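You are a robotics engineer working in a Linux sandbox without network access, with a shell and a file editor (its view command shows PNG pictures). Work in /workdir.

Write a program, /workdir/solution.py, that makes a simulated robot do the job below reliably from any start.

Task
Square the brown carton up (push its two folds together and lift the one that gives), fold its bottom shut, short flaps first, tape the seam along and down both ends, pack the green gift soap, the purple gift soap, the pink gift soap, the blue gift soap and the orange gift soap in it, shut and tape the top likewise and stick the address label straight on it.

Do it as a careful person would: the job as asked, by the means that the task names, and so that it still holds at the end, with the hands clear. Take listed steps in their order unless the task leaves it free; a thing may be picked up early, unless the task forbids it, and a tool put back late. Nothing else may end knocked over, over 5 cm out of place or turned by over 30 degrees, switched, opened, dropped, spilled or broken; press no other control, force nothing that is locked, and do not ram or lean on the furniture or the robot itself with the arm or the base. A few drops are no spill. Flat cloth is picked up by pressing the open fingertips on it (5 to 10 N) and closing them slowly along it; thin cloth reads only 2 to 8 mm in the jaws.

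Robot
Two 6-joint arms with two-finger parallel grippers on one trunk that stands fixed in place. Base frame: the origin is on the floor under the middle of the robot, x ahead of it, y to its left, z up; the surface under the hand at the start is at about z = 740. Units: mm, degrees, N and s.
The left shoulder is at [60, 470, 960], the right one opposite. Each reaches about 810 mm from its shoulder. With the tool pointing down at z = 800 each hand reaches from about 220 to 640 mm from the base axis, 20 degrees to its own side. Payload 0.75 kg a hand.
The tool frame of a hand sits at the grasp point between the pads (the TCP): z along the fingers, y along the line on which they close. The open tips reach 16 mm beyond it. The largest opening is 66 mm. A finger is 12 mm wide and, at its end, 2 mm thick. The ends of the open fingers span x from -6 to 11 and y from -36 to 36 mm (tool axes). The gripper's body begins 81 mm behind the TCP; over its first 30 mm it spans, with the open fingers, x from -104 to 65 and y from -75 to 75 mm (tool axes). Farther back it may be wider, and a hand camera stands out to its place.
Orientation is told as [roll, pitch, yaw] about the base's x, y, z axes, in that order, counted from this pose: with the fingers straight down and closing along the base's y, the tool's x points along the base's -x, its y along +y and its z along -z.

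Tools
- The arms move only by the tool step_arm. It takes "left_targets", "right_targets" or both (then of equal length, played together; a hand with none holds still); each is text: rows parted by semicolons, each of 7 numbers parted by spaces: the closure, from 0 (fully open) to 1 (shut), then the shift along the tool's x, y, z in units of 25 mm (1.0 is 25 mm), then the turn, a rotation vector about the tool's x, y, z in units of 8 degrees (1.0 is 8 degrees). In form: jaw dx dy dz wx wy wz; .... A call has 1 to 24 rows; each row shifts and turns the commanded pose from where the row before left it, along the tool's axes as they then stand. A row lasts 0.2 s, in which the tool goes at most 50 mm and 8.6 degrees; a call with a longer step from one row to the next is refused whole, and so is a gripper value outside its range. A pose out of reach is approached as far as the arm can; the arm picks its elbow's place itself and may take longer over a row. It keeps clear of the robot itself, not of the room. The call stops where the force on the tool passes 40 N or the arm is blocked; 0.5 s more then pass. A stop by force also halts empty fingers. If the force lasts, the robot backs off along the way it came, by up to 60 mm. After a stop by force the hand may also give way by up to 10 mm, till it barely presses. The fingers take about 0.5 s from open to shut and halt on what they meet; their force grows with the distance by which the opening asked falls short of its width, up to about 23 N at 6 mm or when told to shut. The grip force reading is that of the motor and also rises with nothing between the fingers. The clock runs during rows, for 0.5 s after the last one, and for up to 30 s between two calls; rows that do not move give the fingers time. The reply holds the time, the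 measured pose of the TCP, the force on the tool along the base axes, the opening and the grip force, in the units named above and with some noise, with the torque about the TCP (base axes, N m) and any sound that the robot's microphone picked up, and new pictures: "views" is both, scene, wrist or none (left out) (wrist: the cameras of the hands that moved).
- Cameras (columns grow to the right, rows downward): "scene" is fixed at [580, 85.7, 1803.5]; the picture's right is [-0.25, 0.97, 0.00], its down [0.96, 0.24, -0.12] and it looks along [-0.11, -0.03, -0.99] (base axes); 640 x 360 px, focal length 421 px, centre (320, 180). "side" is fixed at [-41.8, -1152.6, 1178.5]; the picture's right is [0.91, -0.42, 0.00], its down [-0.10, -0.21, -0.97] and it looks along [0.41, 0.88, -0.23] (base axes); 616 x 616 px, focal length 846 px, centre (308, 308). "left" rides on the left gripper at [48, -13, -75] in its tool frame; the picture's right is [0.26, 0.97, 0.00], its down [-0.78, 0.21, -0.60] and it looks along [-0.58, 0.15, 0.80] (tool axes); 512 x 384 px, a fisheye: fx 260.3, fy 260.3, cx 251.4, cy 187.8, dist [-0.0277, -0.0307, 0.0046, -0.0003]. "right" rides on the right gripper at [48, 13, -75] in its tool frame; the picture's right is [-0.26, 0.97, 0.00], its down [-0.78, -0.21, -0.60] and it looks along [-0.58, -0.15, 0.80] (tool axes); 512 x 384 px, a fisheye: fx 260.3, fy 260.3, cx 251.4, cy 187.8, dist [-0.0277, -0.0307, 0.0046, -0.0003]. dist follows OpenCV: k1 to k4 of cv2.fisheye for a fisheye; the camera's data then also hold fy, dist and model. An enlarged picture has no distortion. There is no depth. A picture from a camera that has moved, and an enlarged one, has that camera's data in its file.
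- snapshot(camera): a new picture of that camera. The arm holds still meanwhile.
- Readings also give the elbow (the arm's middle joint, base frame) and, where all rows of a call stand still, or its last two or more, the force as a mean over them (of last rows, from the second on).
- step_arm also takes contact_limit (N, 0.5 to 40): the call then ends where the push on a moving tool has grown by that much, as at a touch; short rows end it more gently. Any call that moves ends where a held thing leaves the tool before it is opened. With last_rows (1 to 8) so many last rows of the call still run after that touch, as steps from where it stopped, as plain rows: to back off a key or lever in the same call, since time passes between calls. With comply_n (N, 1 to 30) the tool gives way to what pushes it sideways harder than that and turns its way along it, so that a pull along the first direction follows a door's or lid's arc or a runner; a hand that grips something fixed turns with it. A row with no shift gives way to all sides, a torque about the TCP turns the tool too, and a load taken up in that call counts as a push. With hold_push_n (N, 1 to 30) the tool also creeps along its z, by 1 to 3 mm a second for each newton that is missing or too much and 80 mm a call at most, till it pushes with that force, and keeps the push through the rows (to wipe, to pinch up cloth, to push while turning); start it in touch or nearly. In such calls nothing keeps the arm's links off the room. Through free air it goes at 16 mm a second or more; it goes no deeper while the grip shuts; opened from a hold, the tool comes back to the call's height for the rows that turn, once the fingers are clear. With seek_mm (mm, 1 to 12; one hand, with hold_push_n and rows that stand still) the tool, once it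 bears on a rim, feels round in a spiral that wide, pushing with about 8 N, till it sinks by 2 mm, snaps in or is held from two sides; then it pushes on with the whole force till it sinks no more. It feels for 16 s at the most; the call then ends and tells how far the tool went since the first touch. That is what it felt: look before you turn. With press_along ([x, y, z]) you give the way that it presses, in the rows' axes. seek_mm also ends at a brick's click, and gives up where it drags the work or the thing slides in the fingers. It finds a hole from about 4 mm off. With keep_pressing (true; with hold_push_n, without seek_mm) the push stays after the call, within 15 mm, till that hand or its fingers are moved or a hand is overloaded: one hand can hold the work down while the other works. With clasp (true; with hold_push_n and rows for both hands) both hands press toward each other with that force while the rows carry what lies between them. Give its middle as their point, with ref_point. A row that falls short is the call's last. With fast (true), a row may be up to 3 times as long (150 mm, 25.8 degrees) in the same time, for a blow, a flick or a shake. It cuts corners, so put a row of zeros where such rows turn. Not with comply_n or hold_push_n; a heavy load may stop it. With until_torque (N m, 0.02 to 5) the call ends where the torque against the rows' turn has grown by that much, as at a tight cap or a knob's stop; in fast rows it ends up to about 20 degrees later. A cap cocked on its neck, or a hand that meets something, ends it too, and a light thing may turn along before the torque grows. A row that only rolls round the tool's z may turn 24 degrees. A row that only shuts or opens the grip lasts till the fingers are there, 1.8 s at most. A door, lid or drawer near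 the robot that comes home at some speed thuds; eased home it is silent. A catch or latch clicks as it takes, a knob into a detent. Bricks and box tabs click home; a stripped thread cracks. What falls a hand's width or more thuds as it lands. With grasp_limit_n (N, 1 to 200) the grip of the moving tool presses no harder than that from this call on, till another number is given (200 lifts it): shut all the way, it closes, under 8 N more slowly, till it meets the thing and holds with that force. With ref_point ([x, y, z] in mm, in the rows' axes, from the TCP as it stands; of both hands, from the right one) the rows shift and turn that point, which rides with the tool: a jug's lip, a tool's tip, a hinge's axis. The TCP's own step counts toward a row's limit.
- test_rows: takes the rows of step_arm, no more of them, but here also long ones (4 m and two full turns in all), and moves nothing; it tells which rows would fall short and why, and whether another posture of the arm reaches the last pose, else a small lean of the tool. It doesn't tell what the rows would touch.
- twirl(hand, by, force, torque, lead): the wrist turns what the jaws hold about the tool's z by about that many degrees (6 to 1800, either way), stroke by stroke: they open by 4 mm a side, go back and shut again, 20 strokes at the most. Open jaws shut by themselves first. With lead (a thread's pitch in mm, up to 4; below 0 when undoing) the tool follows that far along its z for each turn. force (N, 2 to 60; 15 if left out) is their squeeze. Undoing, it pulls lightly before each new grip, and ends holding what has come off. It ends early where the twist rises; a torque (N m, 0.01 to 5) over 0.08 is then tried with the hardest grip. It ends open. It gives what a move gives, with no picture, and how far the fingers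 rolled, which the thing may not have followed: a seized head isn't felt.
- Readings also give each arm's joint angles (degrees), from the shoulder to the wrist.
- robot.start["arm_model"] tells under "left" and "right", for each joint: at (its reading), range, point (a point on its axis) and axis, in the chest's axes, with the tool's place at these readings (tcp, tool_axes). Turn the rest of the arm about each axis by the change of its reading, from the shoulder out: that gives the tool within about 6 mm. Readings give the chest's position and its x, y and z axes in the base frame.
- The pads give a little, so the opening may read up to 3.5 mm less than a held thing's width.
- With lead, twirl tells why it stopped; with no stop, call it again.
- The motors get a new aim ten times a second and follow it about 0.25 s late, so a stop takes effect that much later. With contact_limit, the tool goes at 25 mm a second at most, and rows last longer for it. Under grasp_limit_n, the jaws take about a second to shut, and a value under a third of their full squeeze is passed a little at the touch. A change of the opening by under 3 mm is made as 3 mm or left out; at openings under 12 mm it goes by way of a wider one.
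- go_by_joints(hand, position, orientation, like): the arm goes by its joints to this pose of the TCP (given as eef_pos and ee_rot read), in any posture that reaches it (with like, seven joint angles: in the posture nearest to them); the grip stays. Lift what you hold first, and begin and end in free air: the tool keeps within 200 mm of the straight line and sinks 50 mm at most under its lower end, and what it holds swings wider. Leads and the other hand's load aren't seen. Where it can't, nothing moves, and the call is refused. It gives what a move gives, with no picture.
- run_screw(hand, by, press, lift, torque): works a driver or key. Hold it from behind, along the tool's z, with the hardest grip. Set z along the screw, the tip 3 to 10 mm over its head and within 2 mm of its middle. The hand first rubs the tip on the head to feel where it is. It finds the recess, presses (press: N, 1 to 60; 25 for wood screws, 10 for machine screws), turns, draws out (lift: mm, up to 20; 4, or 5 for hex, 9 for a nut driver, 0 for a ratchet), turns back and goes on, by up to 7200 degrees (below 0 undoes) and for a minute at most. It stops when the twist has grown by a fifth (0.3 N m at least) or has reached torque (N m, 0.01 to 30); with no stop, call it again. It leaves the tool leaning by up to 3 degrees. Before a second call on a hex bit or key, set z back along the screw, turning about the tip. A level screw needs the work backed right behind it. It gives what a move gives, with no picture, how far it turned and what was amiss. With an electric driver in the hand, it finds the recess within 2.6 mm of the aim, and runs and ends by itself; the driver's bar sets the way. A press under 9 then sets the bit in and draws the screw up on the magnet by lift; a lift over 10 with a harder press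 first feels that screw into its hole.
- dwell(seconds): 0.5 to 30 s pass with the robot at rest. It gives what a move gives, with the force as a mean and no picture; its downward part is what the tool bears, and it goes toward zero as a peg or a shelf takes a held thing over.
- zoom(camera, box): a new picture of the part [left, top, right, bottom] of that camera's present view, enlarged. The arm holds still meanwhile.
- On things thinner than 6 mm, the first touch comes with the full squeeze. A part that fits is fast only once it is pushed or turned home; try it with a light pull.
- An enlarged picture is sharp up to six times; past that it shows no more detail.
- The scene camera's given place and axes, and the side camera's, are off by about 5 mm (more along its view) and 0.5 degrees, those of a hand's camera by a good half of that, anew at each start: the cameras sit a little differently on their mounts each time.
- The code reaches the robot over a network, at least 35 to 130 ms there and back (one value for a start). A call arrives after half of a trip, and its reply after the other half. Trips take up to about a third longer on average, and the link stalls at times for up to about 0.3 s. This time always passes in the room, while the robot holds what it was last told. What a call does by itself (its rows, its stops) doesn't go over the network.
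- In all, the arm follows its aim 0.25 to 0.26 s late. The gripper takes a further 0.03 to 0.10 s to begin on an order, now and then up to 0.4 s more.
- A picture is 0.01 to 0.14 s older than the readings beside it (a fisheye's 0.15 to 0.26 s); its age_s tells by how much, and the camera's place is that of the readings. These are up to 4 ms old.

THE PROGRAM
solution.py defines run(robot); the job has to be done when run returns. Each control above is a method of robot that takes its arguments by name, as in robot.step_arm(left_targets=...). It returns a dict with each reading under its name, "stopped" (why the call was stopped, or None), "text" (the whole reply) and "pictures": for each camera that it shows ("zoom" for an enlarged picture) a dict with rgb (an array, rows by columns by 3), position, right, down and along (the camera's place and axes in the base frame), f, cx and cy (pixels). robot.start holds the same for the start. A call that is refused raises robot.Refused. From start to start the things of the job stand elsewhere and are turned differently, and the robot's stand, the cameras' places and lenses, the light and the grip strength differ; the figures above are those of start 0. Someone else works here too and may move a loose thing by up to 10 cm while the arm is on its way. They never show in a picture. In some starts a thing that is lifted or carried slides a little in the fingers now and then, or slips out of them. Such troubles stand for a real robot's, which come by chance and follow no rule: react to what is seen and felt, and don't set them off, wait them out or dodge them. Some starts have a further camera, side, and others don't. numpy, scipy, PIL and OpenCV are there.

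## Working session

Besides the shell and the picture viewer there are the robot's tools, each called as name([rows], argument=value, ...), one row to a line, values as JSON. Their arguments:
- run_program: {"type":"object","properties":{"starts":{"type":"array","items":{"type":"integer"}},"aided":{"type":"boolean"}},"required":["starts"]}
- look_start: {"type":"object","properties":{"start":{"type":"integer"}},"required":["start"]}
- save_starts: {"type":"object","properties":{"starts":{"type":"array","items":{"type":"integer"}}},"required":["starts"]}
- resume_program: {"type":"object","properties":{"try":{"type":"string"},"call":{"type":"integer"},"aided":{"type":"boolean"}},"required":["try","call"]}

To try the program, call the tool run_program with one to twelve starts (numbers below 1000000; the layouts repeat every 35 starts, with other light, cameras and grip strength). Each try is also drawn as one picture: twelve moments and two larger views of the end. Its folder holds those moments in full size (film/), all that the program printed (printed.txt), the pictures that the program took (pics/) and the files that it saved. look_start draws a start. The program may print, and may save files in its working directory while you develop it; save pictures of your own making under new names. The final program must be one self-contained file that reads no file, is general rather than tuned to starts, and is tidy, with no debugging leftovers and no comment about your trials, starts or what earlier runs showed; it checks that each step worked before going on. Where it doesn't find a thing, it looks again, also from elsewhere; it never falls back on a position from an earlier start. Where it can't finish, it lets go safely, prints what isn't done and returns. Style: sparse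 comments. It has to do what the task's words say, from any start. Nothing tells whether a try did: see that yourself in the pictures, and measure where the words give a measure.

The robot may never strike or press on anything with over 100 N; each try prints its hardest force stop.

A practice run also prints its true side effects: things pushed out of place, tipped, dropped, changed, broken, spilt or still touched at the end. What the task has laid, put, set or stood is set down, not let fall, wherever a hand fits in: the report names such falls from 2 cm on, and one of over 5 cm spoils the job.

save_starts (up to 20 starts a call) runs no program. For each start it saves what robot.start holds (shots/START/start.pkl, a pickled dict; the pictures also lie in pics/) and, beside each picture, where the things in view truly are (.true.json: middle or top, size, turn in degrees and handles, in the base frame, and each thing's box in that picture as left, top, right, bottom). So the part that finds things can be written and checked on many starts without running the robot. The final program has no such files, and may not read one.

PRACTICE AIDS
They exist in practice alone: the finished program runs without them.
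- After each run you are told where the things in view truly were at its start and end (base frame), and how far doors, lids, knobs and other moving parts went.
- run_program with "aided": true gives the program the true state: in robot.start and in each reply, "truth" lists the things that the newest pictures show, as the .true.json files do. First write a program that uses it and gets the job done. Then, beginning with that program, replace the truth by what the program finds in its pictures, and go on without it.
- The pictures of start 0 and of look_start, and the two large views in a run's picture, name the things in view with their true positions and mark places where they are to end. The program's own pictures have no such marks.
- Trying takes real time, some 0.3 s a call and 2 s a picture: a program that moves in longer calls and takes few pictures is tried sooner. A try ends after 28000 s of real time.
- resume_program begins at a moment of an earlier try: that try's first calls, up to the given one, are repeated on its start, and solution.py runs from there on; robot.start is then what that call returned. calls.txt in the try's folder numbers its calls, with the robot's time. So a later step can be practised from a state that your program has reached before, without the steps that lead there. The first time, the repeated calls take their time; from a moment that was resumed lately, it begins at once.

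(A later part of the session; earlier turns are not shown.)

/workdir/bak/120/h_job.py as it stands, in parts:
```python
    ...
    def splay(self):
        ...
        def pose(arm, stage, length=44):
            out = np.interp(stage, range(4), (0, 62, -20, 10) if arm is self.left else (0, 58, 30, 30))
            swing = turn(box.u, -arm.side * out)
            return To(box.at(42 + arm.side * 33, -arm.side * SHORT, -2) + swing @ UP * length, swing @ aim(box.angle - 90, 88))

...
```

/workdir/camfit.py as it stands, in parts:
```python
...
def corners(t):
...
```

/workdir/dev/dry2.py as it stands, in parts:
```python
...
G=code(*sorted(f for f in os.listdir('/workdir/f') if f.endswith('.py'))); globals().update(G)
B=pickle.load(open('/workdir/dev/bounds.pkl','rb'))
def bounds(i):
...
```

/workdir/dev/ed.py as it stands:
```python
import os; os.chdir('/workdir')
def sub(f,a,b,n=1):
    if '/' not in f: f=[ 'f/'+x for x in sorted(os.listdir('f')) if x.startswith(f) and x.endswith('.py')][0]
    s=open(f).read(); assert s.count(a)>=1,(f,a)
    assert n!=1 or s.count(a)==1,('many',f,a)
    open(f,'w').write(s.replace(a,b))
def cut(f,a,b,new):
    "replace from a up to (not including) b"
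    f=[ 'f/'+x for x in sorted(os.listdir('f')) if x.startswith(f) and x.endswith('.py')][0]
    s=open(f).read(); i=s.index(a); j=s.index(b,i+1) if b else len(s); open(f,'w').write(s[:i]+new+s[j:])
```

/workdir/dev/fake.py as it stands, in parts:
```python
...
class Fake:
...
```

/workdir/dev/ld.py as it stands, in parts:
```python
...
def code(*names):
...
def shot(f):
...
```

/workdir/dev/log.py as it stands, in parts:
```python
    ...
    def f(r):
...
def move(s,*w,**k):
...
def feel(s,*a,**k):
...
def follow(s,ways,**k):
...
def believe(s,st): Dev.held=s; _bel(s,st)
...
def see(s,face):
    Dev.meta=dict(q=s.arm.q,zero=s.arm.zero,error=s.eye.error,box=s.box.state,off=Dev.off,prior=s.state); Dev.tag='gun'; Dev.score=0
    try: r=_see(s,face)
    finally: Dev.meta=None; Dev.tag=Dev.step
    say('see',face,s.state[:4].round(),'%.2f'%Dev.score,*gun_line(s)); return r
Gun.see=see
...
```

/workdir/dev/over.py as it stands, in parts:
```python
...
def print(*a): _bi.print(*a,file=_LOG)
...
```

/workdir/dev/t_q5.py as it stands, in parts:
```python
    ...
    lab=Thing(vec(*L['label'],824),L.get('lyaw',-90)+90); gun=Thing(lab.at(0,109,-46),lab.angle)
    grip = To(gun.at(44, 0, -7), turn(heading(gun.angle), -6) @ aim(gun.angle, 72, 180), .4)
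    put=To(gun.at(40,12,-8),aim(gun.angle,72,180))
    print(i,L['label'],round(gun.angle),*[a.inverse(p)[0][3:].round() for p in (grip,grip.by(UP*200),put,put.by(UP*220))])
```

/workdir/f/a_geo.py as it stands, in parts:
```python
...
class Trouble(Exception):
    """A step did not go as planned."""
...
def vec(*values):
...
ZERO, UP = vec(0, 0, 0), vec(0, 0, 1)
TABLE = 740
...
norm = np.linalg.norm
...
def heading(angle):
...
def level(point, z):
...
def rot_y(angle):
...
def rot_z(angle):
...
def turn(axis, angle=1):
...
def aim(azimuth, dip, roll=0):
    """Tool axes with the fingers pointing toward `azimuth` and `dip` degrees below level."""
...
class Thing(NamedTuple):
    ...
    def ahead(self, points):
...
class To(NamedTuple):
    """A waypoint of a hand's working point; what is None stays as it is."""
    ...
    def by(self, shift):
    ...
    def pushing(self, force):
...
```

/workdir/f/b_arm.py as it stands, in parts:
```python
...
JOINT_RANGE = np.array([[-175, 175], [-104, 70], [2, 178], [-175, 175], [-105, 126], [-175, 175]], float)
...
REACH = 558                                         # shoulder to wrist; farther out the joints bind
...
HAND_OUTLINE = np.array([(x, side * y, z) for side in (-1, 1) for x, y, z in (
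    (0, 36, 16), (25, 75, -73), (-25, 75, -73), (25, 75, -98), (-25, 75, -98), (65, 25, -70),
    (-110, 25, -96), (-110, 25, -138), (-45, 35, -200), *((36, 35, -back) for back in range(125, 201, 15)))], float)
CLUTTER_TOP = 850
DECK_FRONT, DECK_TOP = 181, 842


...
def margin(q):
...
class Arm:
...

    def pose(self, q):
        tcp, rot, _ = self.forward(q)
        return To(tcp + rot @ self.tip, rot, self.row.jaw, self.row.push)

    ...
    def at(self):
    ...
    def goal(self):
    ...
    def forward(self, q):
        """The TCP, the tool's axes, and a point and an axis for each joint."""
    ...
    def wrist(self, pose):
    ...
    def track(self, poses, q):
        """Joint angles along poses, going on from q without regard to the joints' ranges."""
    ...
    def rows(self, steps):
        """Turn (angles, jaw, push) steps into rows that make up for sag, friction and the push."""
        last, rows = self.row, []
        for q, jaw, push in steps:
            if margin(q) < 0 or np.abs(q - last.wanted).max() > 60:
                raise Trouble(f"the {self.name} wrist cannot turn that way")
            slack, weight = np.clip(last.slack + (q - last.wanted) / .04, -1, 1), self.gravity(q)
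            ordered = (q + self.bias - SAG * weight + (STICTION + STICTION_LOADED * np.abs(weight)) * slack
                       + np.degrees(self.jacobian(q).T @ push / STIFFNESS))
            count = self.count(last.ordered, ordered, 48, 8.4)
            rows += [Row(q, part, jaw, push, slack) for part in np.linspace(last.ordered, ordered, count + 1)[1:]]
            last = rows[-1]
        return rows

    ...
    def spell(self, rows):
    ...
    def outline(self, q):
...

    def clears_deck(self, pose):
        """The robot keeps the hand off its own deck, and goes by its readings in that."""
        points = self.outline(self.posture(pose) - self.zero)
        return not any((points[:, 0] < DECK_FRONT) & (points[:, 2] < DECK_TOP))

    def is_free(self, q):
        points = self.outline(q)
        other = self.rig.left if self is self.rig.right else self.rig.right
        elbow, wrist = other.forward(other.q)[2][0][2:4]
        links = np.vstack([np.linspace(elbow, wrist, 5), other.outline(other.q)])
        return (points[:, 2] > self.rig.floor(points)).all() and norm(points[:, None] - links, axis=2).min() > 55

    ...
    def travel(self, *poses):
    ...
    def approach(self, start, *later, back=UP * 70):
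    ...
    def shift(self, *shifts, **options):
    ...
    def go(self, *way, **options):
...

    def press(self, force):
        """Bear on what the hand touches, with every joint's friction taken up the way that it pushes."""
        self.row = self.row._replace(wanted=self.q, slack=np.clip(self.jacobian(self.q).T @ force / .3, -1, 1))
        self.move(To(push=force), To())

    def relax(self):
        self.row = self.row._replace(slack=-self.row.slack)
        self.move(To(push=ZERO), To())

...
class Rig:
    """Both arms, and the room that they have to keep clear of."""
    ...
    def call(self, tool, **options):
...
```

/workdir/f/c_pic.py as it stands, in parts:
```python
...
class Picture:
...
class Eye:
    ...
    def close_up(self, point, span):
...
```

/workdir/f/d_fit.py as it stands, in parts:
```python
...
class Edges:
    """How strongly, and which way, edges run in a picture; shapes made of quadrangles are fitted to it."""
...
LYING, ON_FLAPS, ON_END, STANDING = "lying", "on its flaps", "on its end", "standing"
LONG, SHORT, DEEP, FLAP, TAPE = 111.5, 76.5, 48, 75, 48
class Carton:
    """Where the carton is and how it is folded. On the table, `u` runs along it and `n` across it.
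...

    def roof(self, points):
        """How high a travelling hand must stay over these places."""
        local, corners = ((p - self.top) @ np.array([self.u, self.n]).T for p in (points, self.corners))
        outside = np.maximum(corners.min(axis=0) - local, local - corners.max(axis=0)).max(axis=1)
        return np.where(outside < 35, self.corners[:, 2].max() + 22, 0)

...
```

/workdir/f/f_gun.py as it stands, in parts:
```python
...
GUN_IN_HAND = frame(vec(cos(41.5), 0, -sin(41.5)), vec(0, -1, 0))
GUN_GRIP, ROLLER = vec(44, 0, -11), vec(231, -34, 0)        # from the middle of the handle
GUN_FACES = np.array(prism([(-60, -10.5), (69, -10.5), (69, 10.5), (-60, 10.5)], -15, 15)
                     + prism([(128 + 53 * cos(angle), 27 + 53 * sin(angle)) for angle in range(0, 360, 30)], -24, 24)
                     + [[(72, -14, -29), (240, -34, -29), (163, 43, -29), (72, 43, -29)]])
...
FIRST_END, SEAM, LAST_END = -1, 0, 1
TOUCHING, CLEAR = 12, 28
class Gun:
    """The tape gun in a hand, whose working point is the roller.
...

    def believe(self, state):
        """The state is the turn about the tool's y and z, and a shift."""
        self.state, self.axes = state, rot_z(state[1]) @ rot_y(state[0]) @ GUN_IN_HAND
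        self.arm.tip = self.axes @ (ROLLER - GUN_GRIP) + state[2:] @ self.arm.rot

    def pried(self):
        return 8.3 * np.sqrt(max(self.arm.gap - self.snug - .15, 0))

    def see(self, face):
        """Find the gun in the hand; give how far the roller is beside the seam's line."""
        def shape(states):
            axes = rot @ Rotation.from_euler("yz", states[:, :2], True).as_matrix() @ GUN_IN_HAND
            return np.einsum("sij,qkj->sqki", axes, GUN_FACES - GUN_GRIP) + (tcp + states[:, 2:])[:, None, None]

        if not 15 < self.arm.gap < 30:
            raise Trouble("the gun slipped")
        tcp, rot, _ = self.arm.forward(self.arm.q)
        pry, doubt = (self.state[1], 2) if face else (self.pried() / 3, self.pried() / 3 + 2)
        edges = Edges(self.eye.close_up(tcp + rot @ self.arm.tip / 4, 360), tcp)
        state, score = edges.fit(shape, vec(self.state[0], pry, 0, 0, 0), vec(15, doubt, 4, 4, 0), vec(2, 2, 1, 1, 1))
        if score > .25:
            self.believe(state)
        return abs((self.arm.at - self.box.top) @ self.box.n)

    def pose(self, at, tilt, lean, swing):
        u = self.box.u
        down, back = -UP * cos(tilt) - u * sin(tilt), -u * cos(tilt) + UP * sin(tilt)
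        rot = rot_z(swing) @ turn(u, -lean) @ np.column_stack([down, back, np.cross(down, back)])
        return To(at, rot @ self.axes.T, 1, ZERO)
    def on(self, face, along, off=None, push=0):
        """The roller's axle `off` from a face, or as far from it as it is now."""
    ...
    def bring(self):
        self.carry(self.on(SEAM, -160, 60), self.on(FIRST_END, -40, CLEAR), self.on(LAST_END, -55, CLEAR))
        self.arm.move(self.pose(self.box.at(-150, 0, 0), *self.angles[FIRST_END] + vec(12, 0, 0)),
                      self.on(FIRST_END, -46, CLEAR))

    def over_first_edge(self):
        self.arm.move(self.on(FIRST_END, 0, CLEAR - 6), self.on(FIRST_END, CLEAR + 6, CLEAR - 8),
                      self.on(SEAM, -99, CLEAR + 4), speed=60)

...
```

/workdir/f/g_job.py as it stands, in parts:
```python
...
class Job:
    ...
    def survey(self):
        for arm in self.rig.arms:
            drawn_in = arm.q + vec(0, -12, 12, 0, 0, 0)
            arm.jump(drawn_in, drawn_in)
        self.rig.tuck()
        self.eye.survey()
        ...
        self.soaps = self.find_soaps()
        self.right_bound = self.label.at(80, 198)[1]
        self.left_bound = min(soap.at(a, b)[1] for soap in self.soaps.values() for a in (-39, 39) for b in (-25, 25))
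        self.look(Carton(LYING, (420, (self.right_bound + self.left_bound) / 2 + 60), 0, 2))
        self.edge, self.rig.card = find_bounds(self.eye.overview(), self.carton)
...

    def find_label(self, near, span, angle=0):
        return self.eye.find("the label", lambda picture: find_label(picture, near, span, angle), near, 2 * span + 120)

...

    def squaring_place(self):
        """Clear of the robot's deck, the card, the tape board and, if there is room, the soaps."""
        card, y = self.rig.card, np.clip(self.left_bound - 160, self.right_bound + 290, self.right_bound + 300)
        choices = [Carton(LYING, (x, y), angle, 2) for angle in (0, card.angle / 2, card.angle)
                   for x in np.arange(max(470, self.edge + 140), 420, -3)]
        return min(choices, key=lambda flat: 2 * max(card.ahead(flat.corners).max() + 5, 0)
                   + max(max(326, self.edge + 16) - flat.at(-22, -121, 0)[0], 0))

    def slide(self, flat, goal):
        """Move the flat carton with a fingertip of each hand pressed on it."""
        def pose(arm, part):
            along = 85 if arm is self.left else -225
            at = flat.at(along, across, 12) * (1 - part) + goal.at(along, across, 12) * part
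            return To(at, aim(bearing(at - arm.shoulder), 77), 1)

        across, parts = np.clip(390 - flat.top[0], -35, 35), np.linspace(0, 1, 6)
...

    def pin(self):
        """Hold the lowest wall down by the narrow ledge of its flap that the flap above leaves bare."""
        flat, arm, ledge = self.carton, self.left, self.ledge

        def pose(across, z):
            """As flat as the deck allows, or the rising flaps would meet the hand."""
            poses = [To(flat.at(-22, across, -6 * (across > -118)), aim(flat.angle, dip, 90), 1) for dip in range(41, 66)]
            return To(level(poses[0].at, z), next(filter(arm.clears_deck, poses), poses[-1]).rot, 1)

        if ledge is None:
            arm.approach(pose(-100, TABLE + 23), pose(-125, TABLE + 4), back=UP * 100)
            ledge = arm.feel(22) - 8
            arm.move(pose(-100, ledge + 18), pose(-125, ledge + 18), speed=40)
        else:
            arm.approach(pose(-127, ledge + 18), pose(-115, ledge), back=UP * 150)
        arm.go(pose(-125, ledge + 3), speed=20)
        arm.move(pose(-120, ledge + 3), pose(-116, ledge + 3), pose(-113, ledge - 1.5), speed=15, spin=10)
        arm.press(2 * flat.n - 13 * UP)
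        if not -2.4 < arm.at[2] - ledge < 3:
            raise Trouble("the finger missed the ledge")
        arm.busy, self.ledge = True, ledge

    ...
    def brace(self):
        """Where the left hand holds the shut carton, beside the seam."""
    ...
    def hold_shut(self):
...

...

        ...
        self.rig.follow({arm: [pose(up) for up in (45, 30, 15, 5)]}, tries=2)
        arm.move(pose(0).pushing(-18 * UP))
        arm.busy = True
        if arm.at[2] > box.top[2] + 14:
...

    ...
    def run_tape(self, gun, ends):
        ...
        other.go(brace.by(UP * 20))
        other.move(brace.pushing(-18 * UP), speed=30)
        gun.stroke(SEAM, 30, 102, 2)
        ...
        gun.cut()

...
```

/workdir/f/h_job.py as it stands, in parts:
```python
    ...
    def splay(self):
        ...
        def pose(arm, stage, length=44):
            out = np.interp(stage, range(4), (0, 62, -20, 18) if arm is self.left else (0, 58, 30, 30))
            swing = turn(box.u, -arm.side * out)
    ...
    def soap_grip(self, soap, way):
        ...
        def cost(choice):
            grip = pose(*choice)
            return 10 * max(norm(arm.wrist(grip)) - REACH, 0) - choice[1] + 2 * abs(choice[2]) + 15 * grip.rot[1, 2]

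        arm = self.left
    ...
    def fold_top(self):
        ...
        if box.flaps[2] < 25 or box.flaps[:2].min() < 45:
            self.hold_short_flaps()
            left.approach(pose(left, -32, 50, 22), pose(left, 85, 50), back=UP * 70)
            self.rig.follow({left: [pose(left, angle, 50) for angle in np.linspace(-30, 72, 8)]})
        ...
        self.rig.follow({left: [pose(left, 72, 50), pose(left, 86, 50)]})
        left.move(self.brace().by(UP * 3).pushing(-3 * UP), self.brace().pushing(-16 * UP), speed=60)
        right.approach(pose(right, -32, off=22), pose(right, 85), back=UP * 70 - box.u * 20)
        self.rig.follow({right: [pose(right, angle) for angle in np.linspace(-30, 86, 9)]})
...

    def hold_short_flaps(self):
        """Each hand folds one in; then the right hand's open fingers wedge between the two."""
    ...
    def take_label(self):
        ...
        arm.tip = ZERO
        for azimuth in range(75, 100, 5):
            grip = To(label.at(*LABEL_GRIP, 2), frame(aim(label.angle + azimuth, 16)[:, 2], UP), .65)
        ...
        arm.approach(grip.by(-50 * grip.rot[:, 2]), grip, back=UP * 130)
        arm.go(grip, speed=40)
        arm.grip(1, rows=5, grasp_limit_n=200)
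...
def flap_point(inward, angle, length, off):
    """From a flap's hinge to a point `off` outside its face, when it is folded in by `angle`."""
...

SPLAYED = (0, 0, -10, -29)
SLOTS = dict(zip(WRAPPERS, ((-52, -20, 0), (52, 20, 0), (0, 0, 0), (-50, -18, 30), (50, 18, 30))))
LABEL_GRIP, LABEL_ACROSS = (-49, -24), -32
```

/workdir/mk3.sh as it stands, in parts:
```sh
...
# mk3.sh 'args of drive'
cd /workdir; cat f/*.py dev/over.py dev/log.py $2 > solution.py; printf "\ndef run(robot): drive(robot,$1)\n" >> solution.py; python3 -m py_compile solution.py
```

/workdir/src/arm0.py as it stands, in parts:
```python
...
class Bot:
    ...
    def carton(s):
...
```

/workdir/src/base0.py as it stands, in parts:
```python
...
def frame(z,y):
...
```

View /workdir/v/a.png

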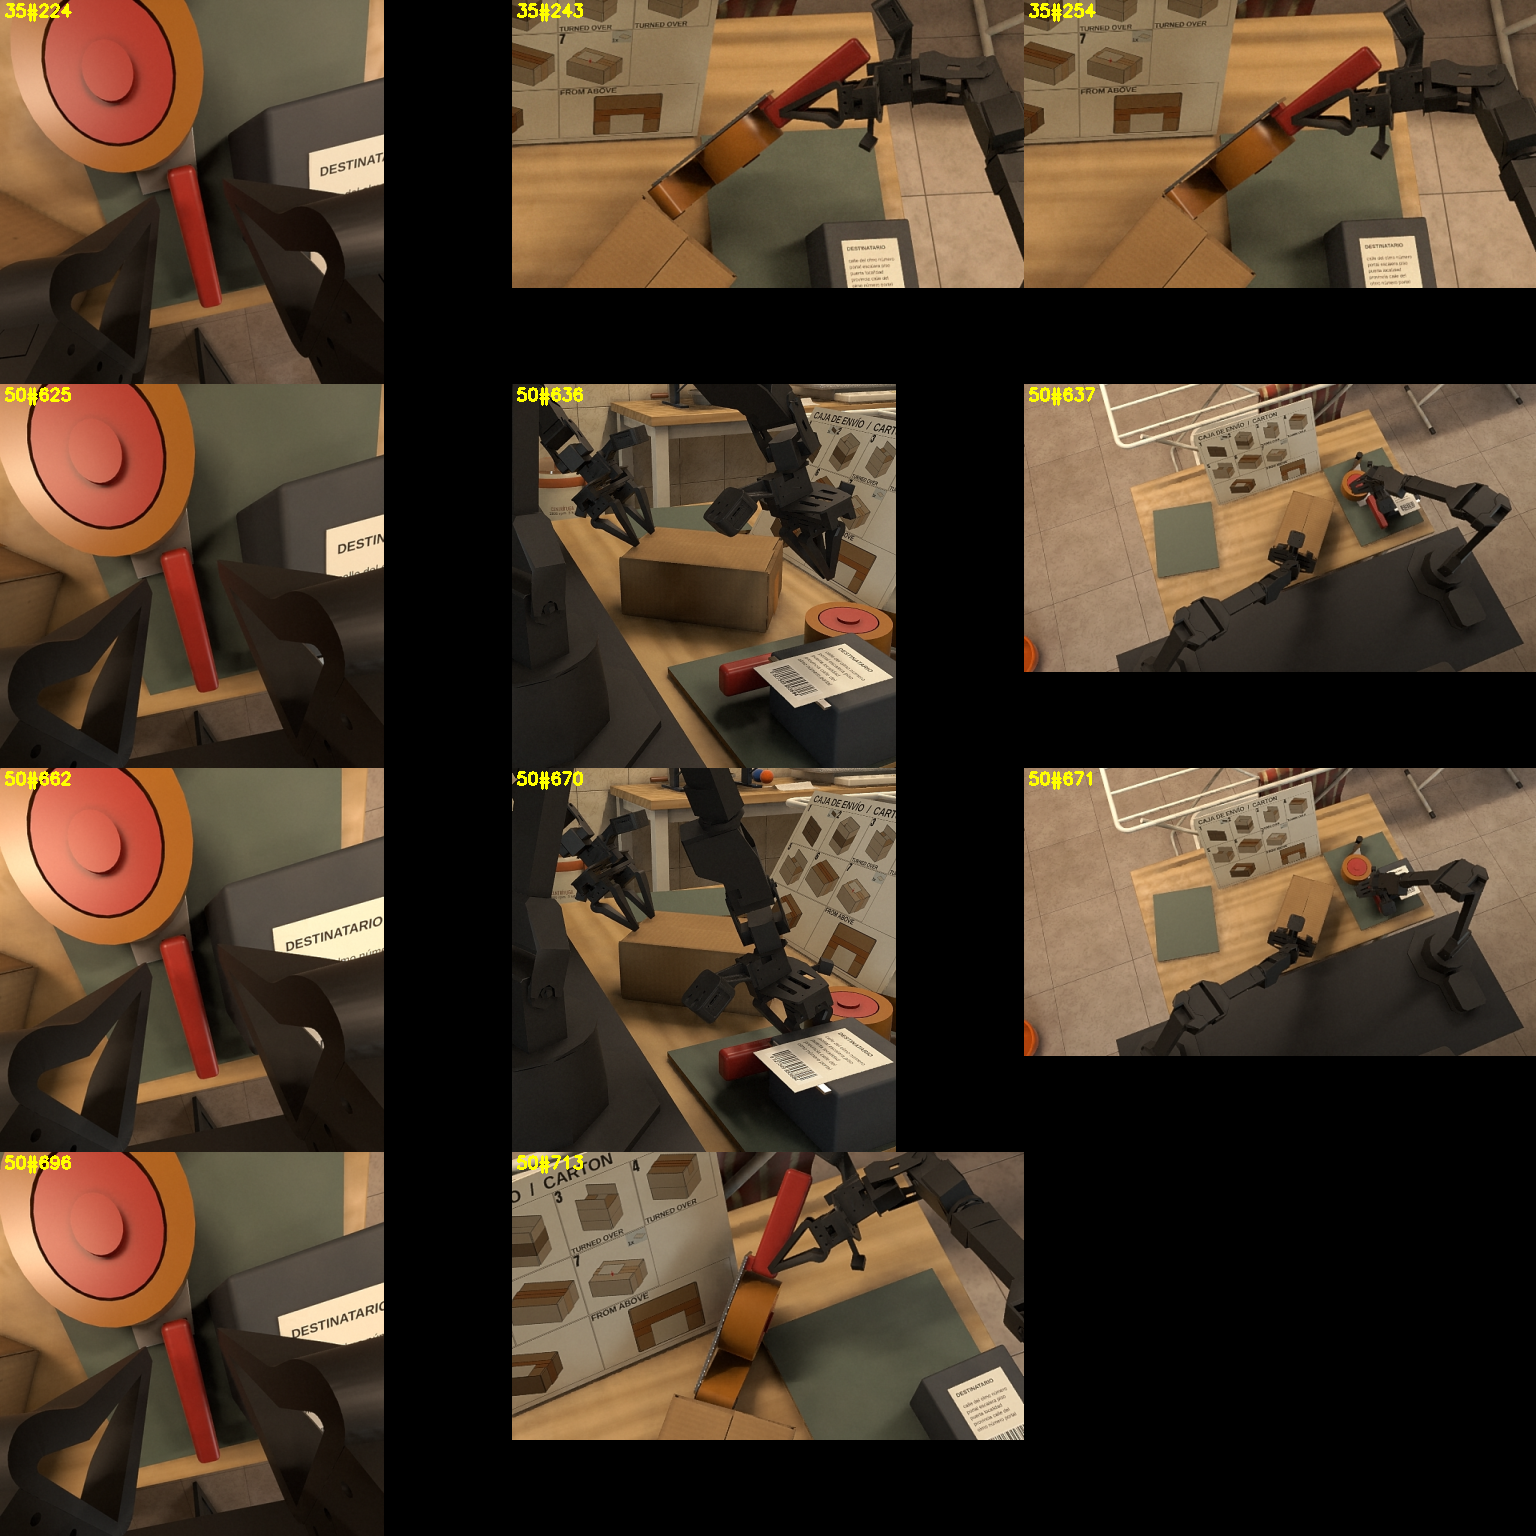

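```bash
cd /workdir && cat > /tmp/e2.py <<'E'
import sys; sys.path.insert(0,'/workdir/dev')
from ed import *
# joints, deck
sub('b','''            if margin(q) < 0 or np.abs(q - last.wanted).max() > 60:
                raise Trouble(f"the {self.name} wrist cannot turn that way")
''','''            if margin(q) < -8 or np.abs(q - last.wanted).max() > 60:
                raise Trouble(f"the {self.name} wrist cannot turn that way")
            q = np.clip(q, *JOINT_RANGE.T)
''')
sub('b','DECK_FRONT, DECK_TOP = 181, 842\n','')
cut('b','    def clears_deck(self','    def is_free(self','''    def first_allowed(self, poses):
        """The first of some near poses that the robot does not find too close to its own deck."""
        for pose in map(self.goal.then, poses):
            row = self.rows([(self.track([pose], self.row.wanted)[0], pose.jaw, pose.push)])[-1]
            if "fall short" not in self.rig.call("test_rows", **{self.name + "_targets": self.spell([row])})["text"]:
                break
        return pose

''')
sub('b','''    def press(self, force):
        """Bear on what the hand touches, with every joint's friction taken up the way that it pushes."""
''','''    def press(self, force):
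        """Bear on what the hand touches, with every joint's friction taken up the way that it pushes."""
''')
sub('b','''    def relax(self):''','''    def hold_down(self, pose, force):
        self.move(pose.pushing(-force / 3 * UP), speed=30)
        self.press(-force * UP)

    def relax(self):''')
# pin
cut('g','    def squaring_place(self):','    def slide(self','''    def squaring_place(self):
        """As clear as may be of the card, the robot's deck, the tape board and the soaps."""
        def crowding(flat):
            along, across = ((soaps - flat.top) @ axis for axis in (flat.u, flat.n))
            gaps = (-2 * (card.ahead(flat.corners).max() + 3),
                    flat.at(-22, -121, 0)[0] - max(330, self.edge + 16),
                    flat.at(-271, -91, 0)[1] - self.right_bound - 24,
                    along[np.abs(across) < 150].min(initial=160) / 2 - 80)
            return -np.minimum(gaps, 0).sum()

        card, soaps = self.rig.card, self.soap_corners()
        return min((Carton(LYING, (x, self.right_bound + y), angle, 2) for angle in (0, card.angle / 2, card.angle)
                    for x in np.arange(max(470, self.edge + 140), 415, -2) for y in (300, 295, 305, 310)), key=crowding)

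''')
sub('g','''        self.left_bound = min(soap.at(a, b)[1] for soap in self.soaps.values() for a in (-39, 39) for b in (-25, 25))
''','''        self.left_bound = self.soap_corners()[:, 1].min()
''')
sub('g','''    def find_label(self, near''','''    def soap_corners(self):
        return np.array([soap.at(a, b) for soap in self.soaps.values() for a in (-39, 39) for b in (-25, 25)])

    def find_label(self, near''')
cut('g','''        flat, arm, ledge = self.carton, self.left, self.ledge''','''        if not -2.4 <''','''        flat, arm, ledge = self.carton, self.left, self.ledge
        force = 2 * flat.n - 13 * UP

        def pose(across, z, push=ZERO):
            """As flat as the deck allows, or the rising flaps would meet the hand."""
            return arm.first_allowed(To(level(flat.at(-22, across, 0), z), aim(flat.angle, dip, 90), 1, push)
                                     for dip in (41, 43, 44.5, 46, 47, 48, 50, 54, 60))

        arm.travel(*(To(flat.at(-22, across, up), aim(flat.angle, 46, 90), 1) for across, up in ((-115, 150), (-125, 0))))
        if ledge is None:
            arm.go(pose(-100, TABLE + 23))
            ledge = arm.feel(22) - 8
            arm.shift(UP * 12, speed=40)
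        arm.go(pose(-126, ledge + 18), speed=60)
        arm.go(pose(-125, ledge + 3), speed=20)
        pressing = pose(-116, ledge, force).pushing(ZERO)
        arm.move(pose(-120, ledge + 3), pressing.by(UP * 3), pressing.by(3 * flat.n - 1.5 * UP), speed=15, spin=10)
        arm.press(force)
''')
cut('h','''        for azimuth in range(75, 100, 5):''','''        arm.go(grip, speed=40)''','''        grips = [To(label.at(*LABEL_GRIP, 2), frame(aim(label.angle + azimuth, 16)[:, 2], UP), .65)
                 for azimuth in range(75, 100, 5)]
        starts = [grip.by(-50 * grip.rot[:, 2]) for grip in grips]
        arm.travel(starts[1].by(UP * 130), starts[1], grips[1])
        start = arm.first_allowed(starts)
        grip = start.by(50 * start.rot[:, 2])
        arm.go(start)
''')
# holding down
sub('g','''        arm.move(pose(0).pushing(-18 * UP))
''','''        arm.hold_down(pose(0), 18)
''')
sub('g','other.move(brace.pushing(-18 * UP), speed=30)','other.hold_down(brace, 19)')
sub('h','''        left.move(self.brace().by(UP * 3).pushing(-3 * UP), self.brace().pushing(-16 * UP), speed=60)
''','''        left.move(self.brace().by(UP * 3).pushing(-3 * UP), speed=60)
        left.hold_down(self.brace(), 16)
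''')
# gun
cut('f','    def believe(self','    def pried(self','''    def believe(self, state):
        """The state is the turn about the tool's y and z, how far the handle has slid out, and a level shift."""
        self.state, self.axes = state, rot_z(state[1]) @ rot_y(state[0]) @ GUN_IN_HAND
        self.arm.tip = self.axes @ (ROLLER - GUN_GRIP - UP * state[2]) + state[3:] @ self.arm.rot[:2]

''')
cut('f','        def shape(states):','    def pose(self','''        def shape(states):
            axes = rot @ Rotation.from_euler("yz", states[:, :2], True).as_matrix() @ GUN_IN_HAND
            grip = tcp - axes[..., 2] * states[:, 2:3] + states[:, 3:] @ np.eye(2, 3)
            return np.einsum("sij,qkj->sqki", axes, GUN_FACES - GUN_GRIP) + grip[:, None, None]

        tcp, rot, _ = self.arm.forward(self.arm.q)
        nod, pry, slide = self.state[:3]
        pry, doubt = (pry, 2) if face else (self.pried() / 3, self.pried() / 3 + 2)
        edges = Edges(self.eye.close_up(tcp + rot @ self.arm.tip / 4, 360), tcp)
        fits = [edges.fit(shape, vec(nod, pry, slide + more, 0, 0), vec(15, doubt, .7 * more, 4, 4), vec(2, 2, 1, 1, 1))
                for more in (0, 16)]
        state, score = fits[int(fits[1][1] > 1.3 * fits[0][1])]
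        if score < .22 or not 15 < self.arm.gap < 30:
            raise Trouble("the gun slipped")
        self.believe(state)
        return abs((self.arm.at - self.box.top) @ self.box.n)

''')
sub('f','''                      self.on(FIRST_END, -46, CLEAR))
''','''                      self.on(FIRST_END, -46, CLEAR))
        self.see(FIRST_END)
        if self.state[2] > 10:
            raise Trouble("the gun hangs by the fingertips")
''')
sub('g','''        grip = To(gun.at(44, 0, -7), turn(heading(gun.angle), -6) @ aim(gun.angle, 72, 180), .4)
''','''        off_feeder = np.clip(112 - (gun.at(44, 0) - self.label.at(44, 0))[1], 6, 16)
        grip = To(gun.at(44, 0, -7), turn(heading(gun.angle), -off_feeder) @ aim(gun.angle, 72, 180), .4)
''')
# soaps by the carton
sub('d','''    def roof(self, points):
        """How high a travelling hand must stay over these places."""''','''    def roof(self, points, clearance=35):
        """How high a hand must stay over these places."""''')
sub('d','np.where(outside < 35, self.corners[:, 2].max() + 22, 0)','np.where(outside < clearance, self.corners[:, 2].max() + .63 * clearance, 0)')
sub('h','''            return 10 * max(norm(arm.wrist(grip)) - REACH, 0) - choice[1] + 2 * abs(choice[2]) + 15 * grip.rot[1, 2]
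''','''            outline = grip.at + HAND_OUTLINE @ grip.rot.T
            return (10 * max(norm(arm.wrist(grip)) - REACH, 0) + 60 * any(outline[:, 2] < self.carton.roof(outline, 6))
                    - choice[1] + 2 * abs(choice[2]) + 15 * grip.rot[1, 2])
''')
# top flaps
sub('h','(0, 62, -20, 18)','(0, 62, -20, 10)')
sub('h','SPLAYED = (0, 0, -10, -29)','SPLAYED = (0, 0, -4, -29)')
sub('h','''            self.hold_short_flaps()
''','''            for arm, angle in zip(self.rig.arms, box.flaps[2:]):
                if angle > -18:
                    self.open_long_flap(arm, angle)
            self.hold_short_flaps()
''')
sub('h','''    def hold_short_flaps(self):''','''    def open_long_flap(self, arm, angle):
        """If it leans in at all, it bars the short flaps."""
        box = self.carton
        way = [To(box.at(20, -arm.side * SHORT, -2) + flap_point(arm.side * box.n, stage, length, off),
                  aim(box.angle + 90 - 90 * arm.side, 80), 1)
               for stage, length, off in ((angle, 62 + max(angle, 0) / 2, -28), (0, 60, -8), (-20, 60, -8), (-40, 58, -8))]
        arm.approach(*way, back=UP * 60)
        self.rig.follow({arm: way[1:]}, tries=1)
        arm.move(way[2].pushing(ZERO), way[2].by(UP * 70))

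    def hold_short_flaps(self):''')
sub('dev/log.py',"s.state[:4].round()","s.state.round()")
E
python3 /tmp/e2.py && cat dev/fake.py && cat > dev/t_gun3.py <<'E'
from ld import *
from fake import Fake
G=code(*sorted(f for f in os.listdir('/workdir/f') if f.endswith('.py'))); globals().update(G)
import time
SC=[]; _f=Edges.fit
def fit(s,*a): r=_f(s,*a); SC.append(r[1]); return r
Edges.fit=fit
for D in sorted(glob.glob(f'/workdir/runs/{sys.argv[1]}_start*')):
    if sys.argv[2:] and D.split('start')[1] not in sys.argv[2:]: continue
    rig=Rig(Fake(0,G)); arm=rig.right; out=[]; log={int(l.split()[0][1:]):l for l in open(D+'/log.txt') if ' see ' in l}; last=-99
    for n,l in log.items():
        d=shot(f'{D}/shot/{n:04d}.pkl'); m=d['meta']; face=int(l.split()[2]); arm.q,arm.zero=m['q'],m['zero']; arm.gap=float(l.split(' g2')[1][:3])+20
        if n-last>45:
            class E: close_up=lambda *a:Picture(d,m['error'])
            g=Gun.__new__(Gun); g.arm,g.eye,g.snug=arm,E(),arm.gap; g.believe(np.zeros(5)); g.box=Carton(STANDING,m['box'],m['box'][2])
        last=n; g.state[1]=m['prior'][1]; SC.clear()
        try: g.see(face)
        except Trouble: out.append(f'{n}:X{SC[0]:.2f}/{SC[1]:.2f}'); continue
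        if 'true' not in l: continue
        tr=np.array(l.split('true [')[1].split(']')[0].split(),float); e=(arm.at-g.box.top)@g.box.n-tr[1]
        out.append(f'{e:.0f}'+(f'(s{g.state[2]:.0f} {SC[0]:.2f}/{SC[1]:.2f})' if SC[1]>SC[0]*1.1 or SC[0]<.3 else ''))
    print(D[-8:],*out)
E
cd dev && time python3 t_gun3.py 124
```

```text
"kinematic stand-in for the robot"
import pickle,numpy as np,json
from scipy.spatial.transform import Rotation as Rot
R0=np.diag([-1.,1,-1])
class Fake:
    class Refused(Exception): pass
    def __init__(s,i,G):
        s.start=pickle.load(open(f'/workdir/shots/{i}/start.pkl','rb')); s.G=G; s.t=0; s.n=0; s.pics=0; s.i=i
        class Rg: robot=s
        s.A={h:G['Arm'](Rg,h) for h in ('left','right')}; s.q={h:a.q for h,a in s.A.items()}; s.jaw={h:0 for h in s.A}; s.watch=None
        for a in s.A.values(): a.tip=np.zeros(3)
    def reply(s,**k):
        s.n+=1; r=dict(stopped=None,text='',time_s=s.t,**k)
        for h,a in s.A.items():
            q=s.q[h]; q=q+s.G['SAG']*a.gravity(q); p,R,_=a.forward(q)
            r.update({h+'_force':[0,0,0],h+'_eef_pos':p,h+'_ee_rot':Rot.from_matrix(R@R0).as_euler('xyz',True),h+'_finger_gap':66*(1-s.jaw[h]),h+'_joint angles':np.insert(q,2,0)})
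        return r
    def step_arm(s,**k):
        T={h:np.array([[float(v) for v in r.split()] for r in k[h+'_targets'].split(';')]) for h in s.A if h+'_targets' in k}; P={h:s.A[h].forward(s.q[h])[:2] for h in T}
        n=len(list(T.values())[0]); assert n<=24
        for i in range(n):
            for h in T:
                a=s.A[h]; r=T[h][i]; p,R=P[h]
                assert np.linalg.norm(r[1:4])*25<=50 and np.linalg.norm(r[4:])*8<=8.6,r
                p=p+R@r[1:4]*25; R=R@Rot.from_rotvec(np.radians(r[4:]*8)).as_matrix(); s.q[h]=a.track([s.G['To'](p,R)],s.q[h])[0]; s.jaw[h]=r[0]; P[h]=p,R
                if s.watch: s.watch(h,s.q[h])
            s.both()
        s.t+=.2*n+.7; return s.reply()
    def go_by_joints(s,hand,position,orientation,like):
        s.q[hand]=np.delete(like,2); s.t+=1.5; return s.reply()
    def dwell(s,seconds): s.t+=seconds; return s.reply()
    def zoom(s,camera,box): s.pics+=1; return s.reply(pictures={'zoom':s.start['pictures'][camera]},truth=json.load(open(f'/workdir/shots/{s.i}/pics/000_scene.true.json'))['things']+json.load(open(f'/workdir/shots/{s.i}/pics/000_side.true.json'))['things'])
    def snapshot(s,camera): s.pics+=1; return s.reply(pictures={camera:s.start['pictures'][camera]})
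    def test_rows(s,**k): return s.reply()
start103 -1 -1 -0 -3 -1 -10 -0 3 -7 1 -1 -5 -4 -1 -1 -1 -0 -0
_start35 -4(s16 0.22/0.58) -5 -2 -3 -5 -6 1 -5 -4 -3 -5 -2 -3 -4 -3 -5 -1 1 1 0 1
_start44 -2(s0 0.39/0.51) -5(s0 0.41/0.50) -8 -7 -2 -2 -0 -1 -1 1 1 0 0 2(s0 0.42/0.47) -1(s0 0.42/0.49) 2 4 11 7 -1 2 9 8 9 7 8
_start50 -2 -1 -8 -2 5 -1 2 8 -2(s23 0.15/0.53) -1 1 -0 2 -0 4 3 5 3 1 1 4 2 1 -5 3 -2 3 -1 10
_start51 0 1 5 6 -0 -1 0 -0 1 -0 -1 1 3 1 2 2 2 -3 -0 -4
_start54 -1 1 -0 0 -2 -3 1 2 -1 1 1 6 5 0 4 4 4 1 4 -4 -1 3
_start60 -1 -1 -2 1 -1 -2 -6 -3 1 -1 -1 -1 -2 -9 -0 -3 4
_start63 -6 -4 4 -4 -1 -3 -0 -0 3
_start66 3 2 0 2 1(s0 0.30/0.29) -3(s0 0.28/0.27) -3 6 0 1 -4 6 8 -5 1 9
_start69
_start97 -3 -1 1 4 4 2 4 6
_start99
real	1m36.314s
user	1m33.548s
sys	0m3.040s
```

```bash
cd /workdir && ls && wc -l f/*.py && cat mk3.sh && cat dev/all.sh
```

```text
__pycache__
bak
camfit.py
dev
dry.py
f
hist.py
idfit.py
last.sh
lib1.py
mk.sh
mk2.sh
mk3.sh
mont.py
pics
rect.py
rect2.py
runs
shots
side.sh
solution.py
src
start0
t1.py
t10.py
t2.py
t3.py
t4.py
t5.py
t6.py
t7.py
t8.py
t9.py
tab.py
tab2.py
v
  141 f/a_geo.py
  413 f/b_arm.py
  153 f/c_pic.py
  156 f/d_fit.py
  107 f/e_see.py
  168 f/f_gun.py
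  390 f/g_job.py
  304 f/h_job.py
   14 f/i_run.py
 1846 total
#!/bin/bash
# mk3.sh 'args of drive'
cd /workdir; cat f/*.py dev/over.py dev/log.py $2 > solution.py; printf "\ndef run(robot): drive(robot,$1)\n" >> solution.py; python3 -m py_compile solution.py
#!/bin/bash
cd /workdir/dev; export OMP_NUM_THREADS=1
python3 dry2.py $(seq 0 17) > /tmp/d1.txt 2>&1 & python3 dry2.py $(seq 18 34) > /tmp/d2.txt 2>&1; wait; cat /tmp/d1.txt /tmp/d2.txt | cut -c1-260
```

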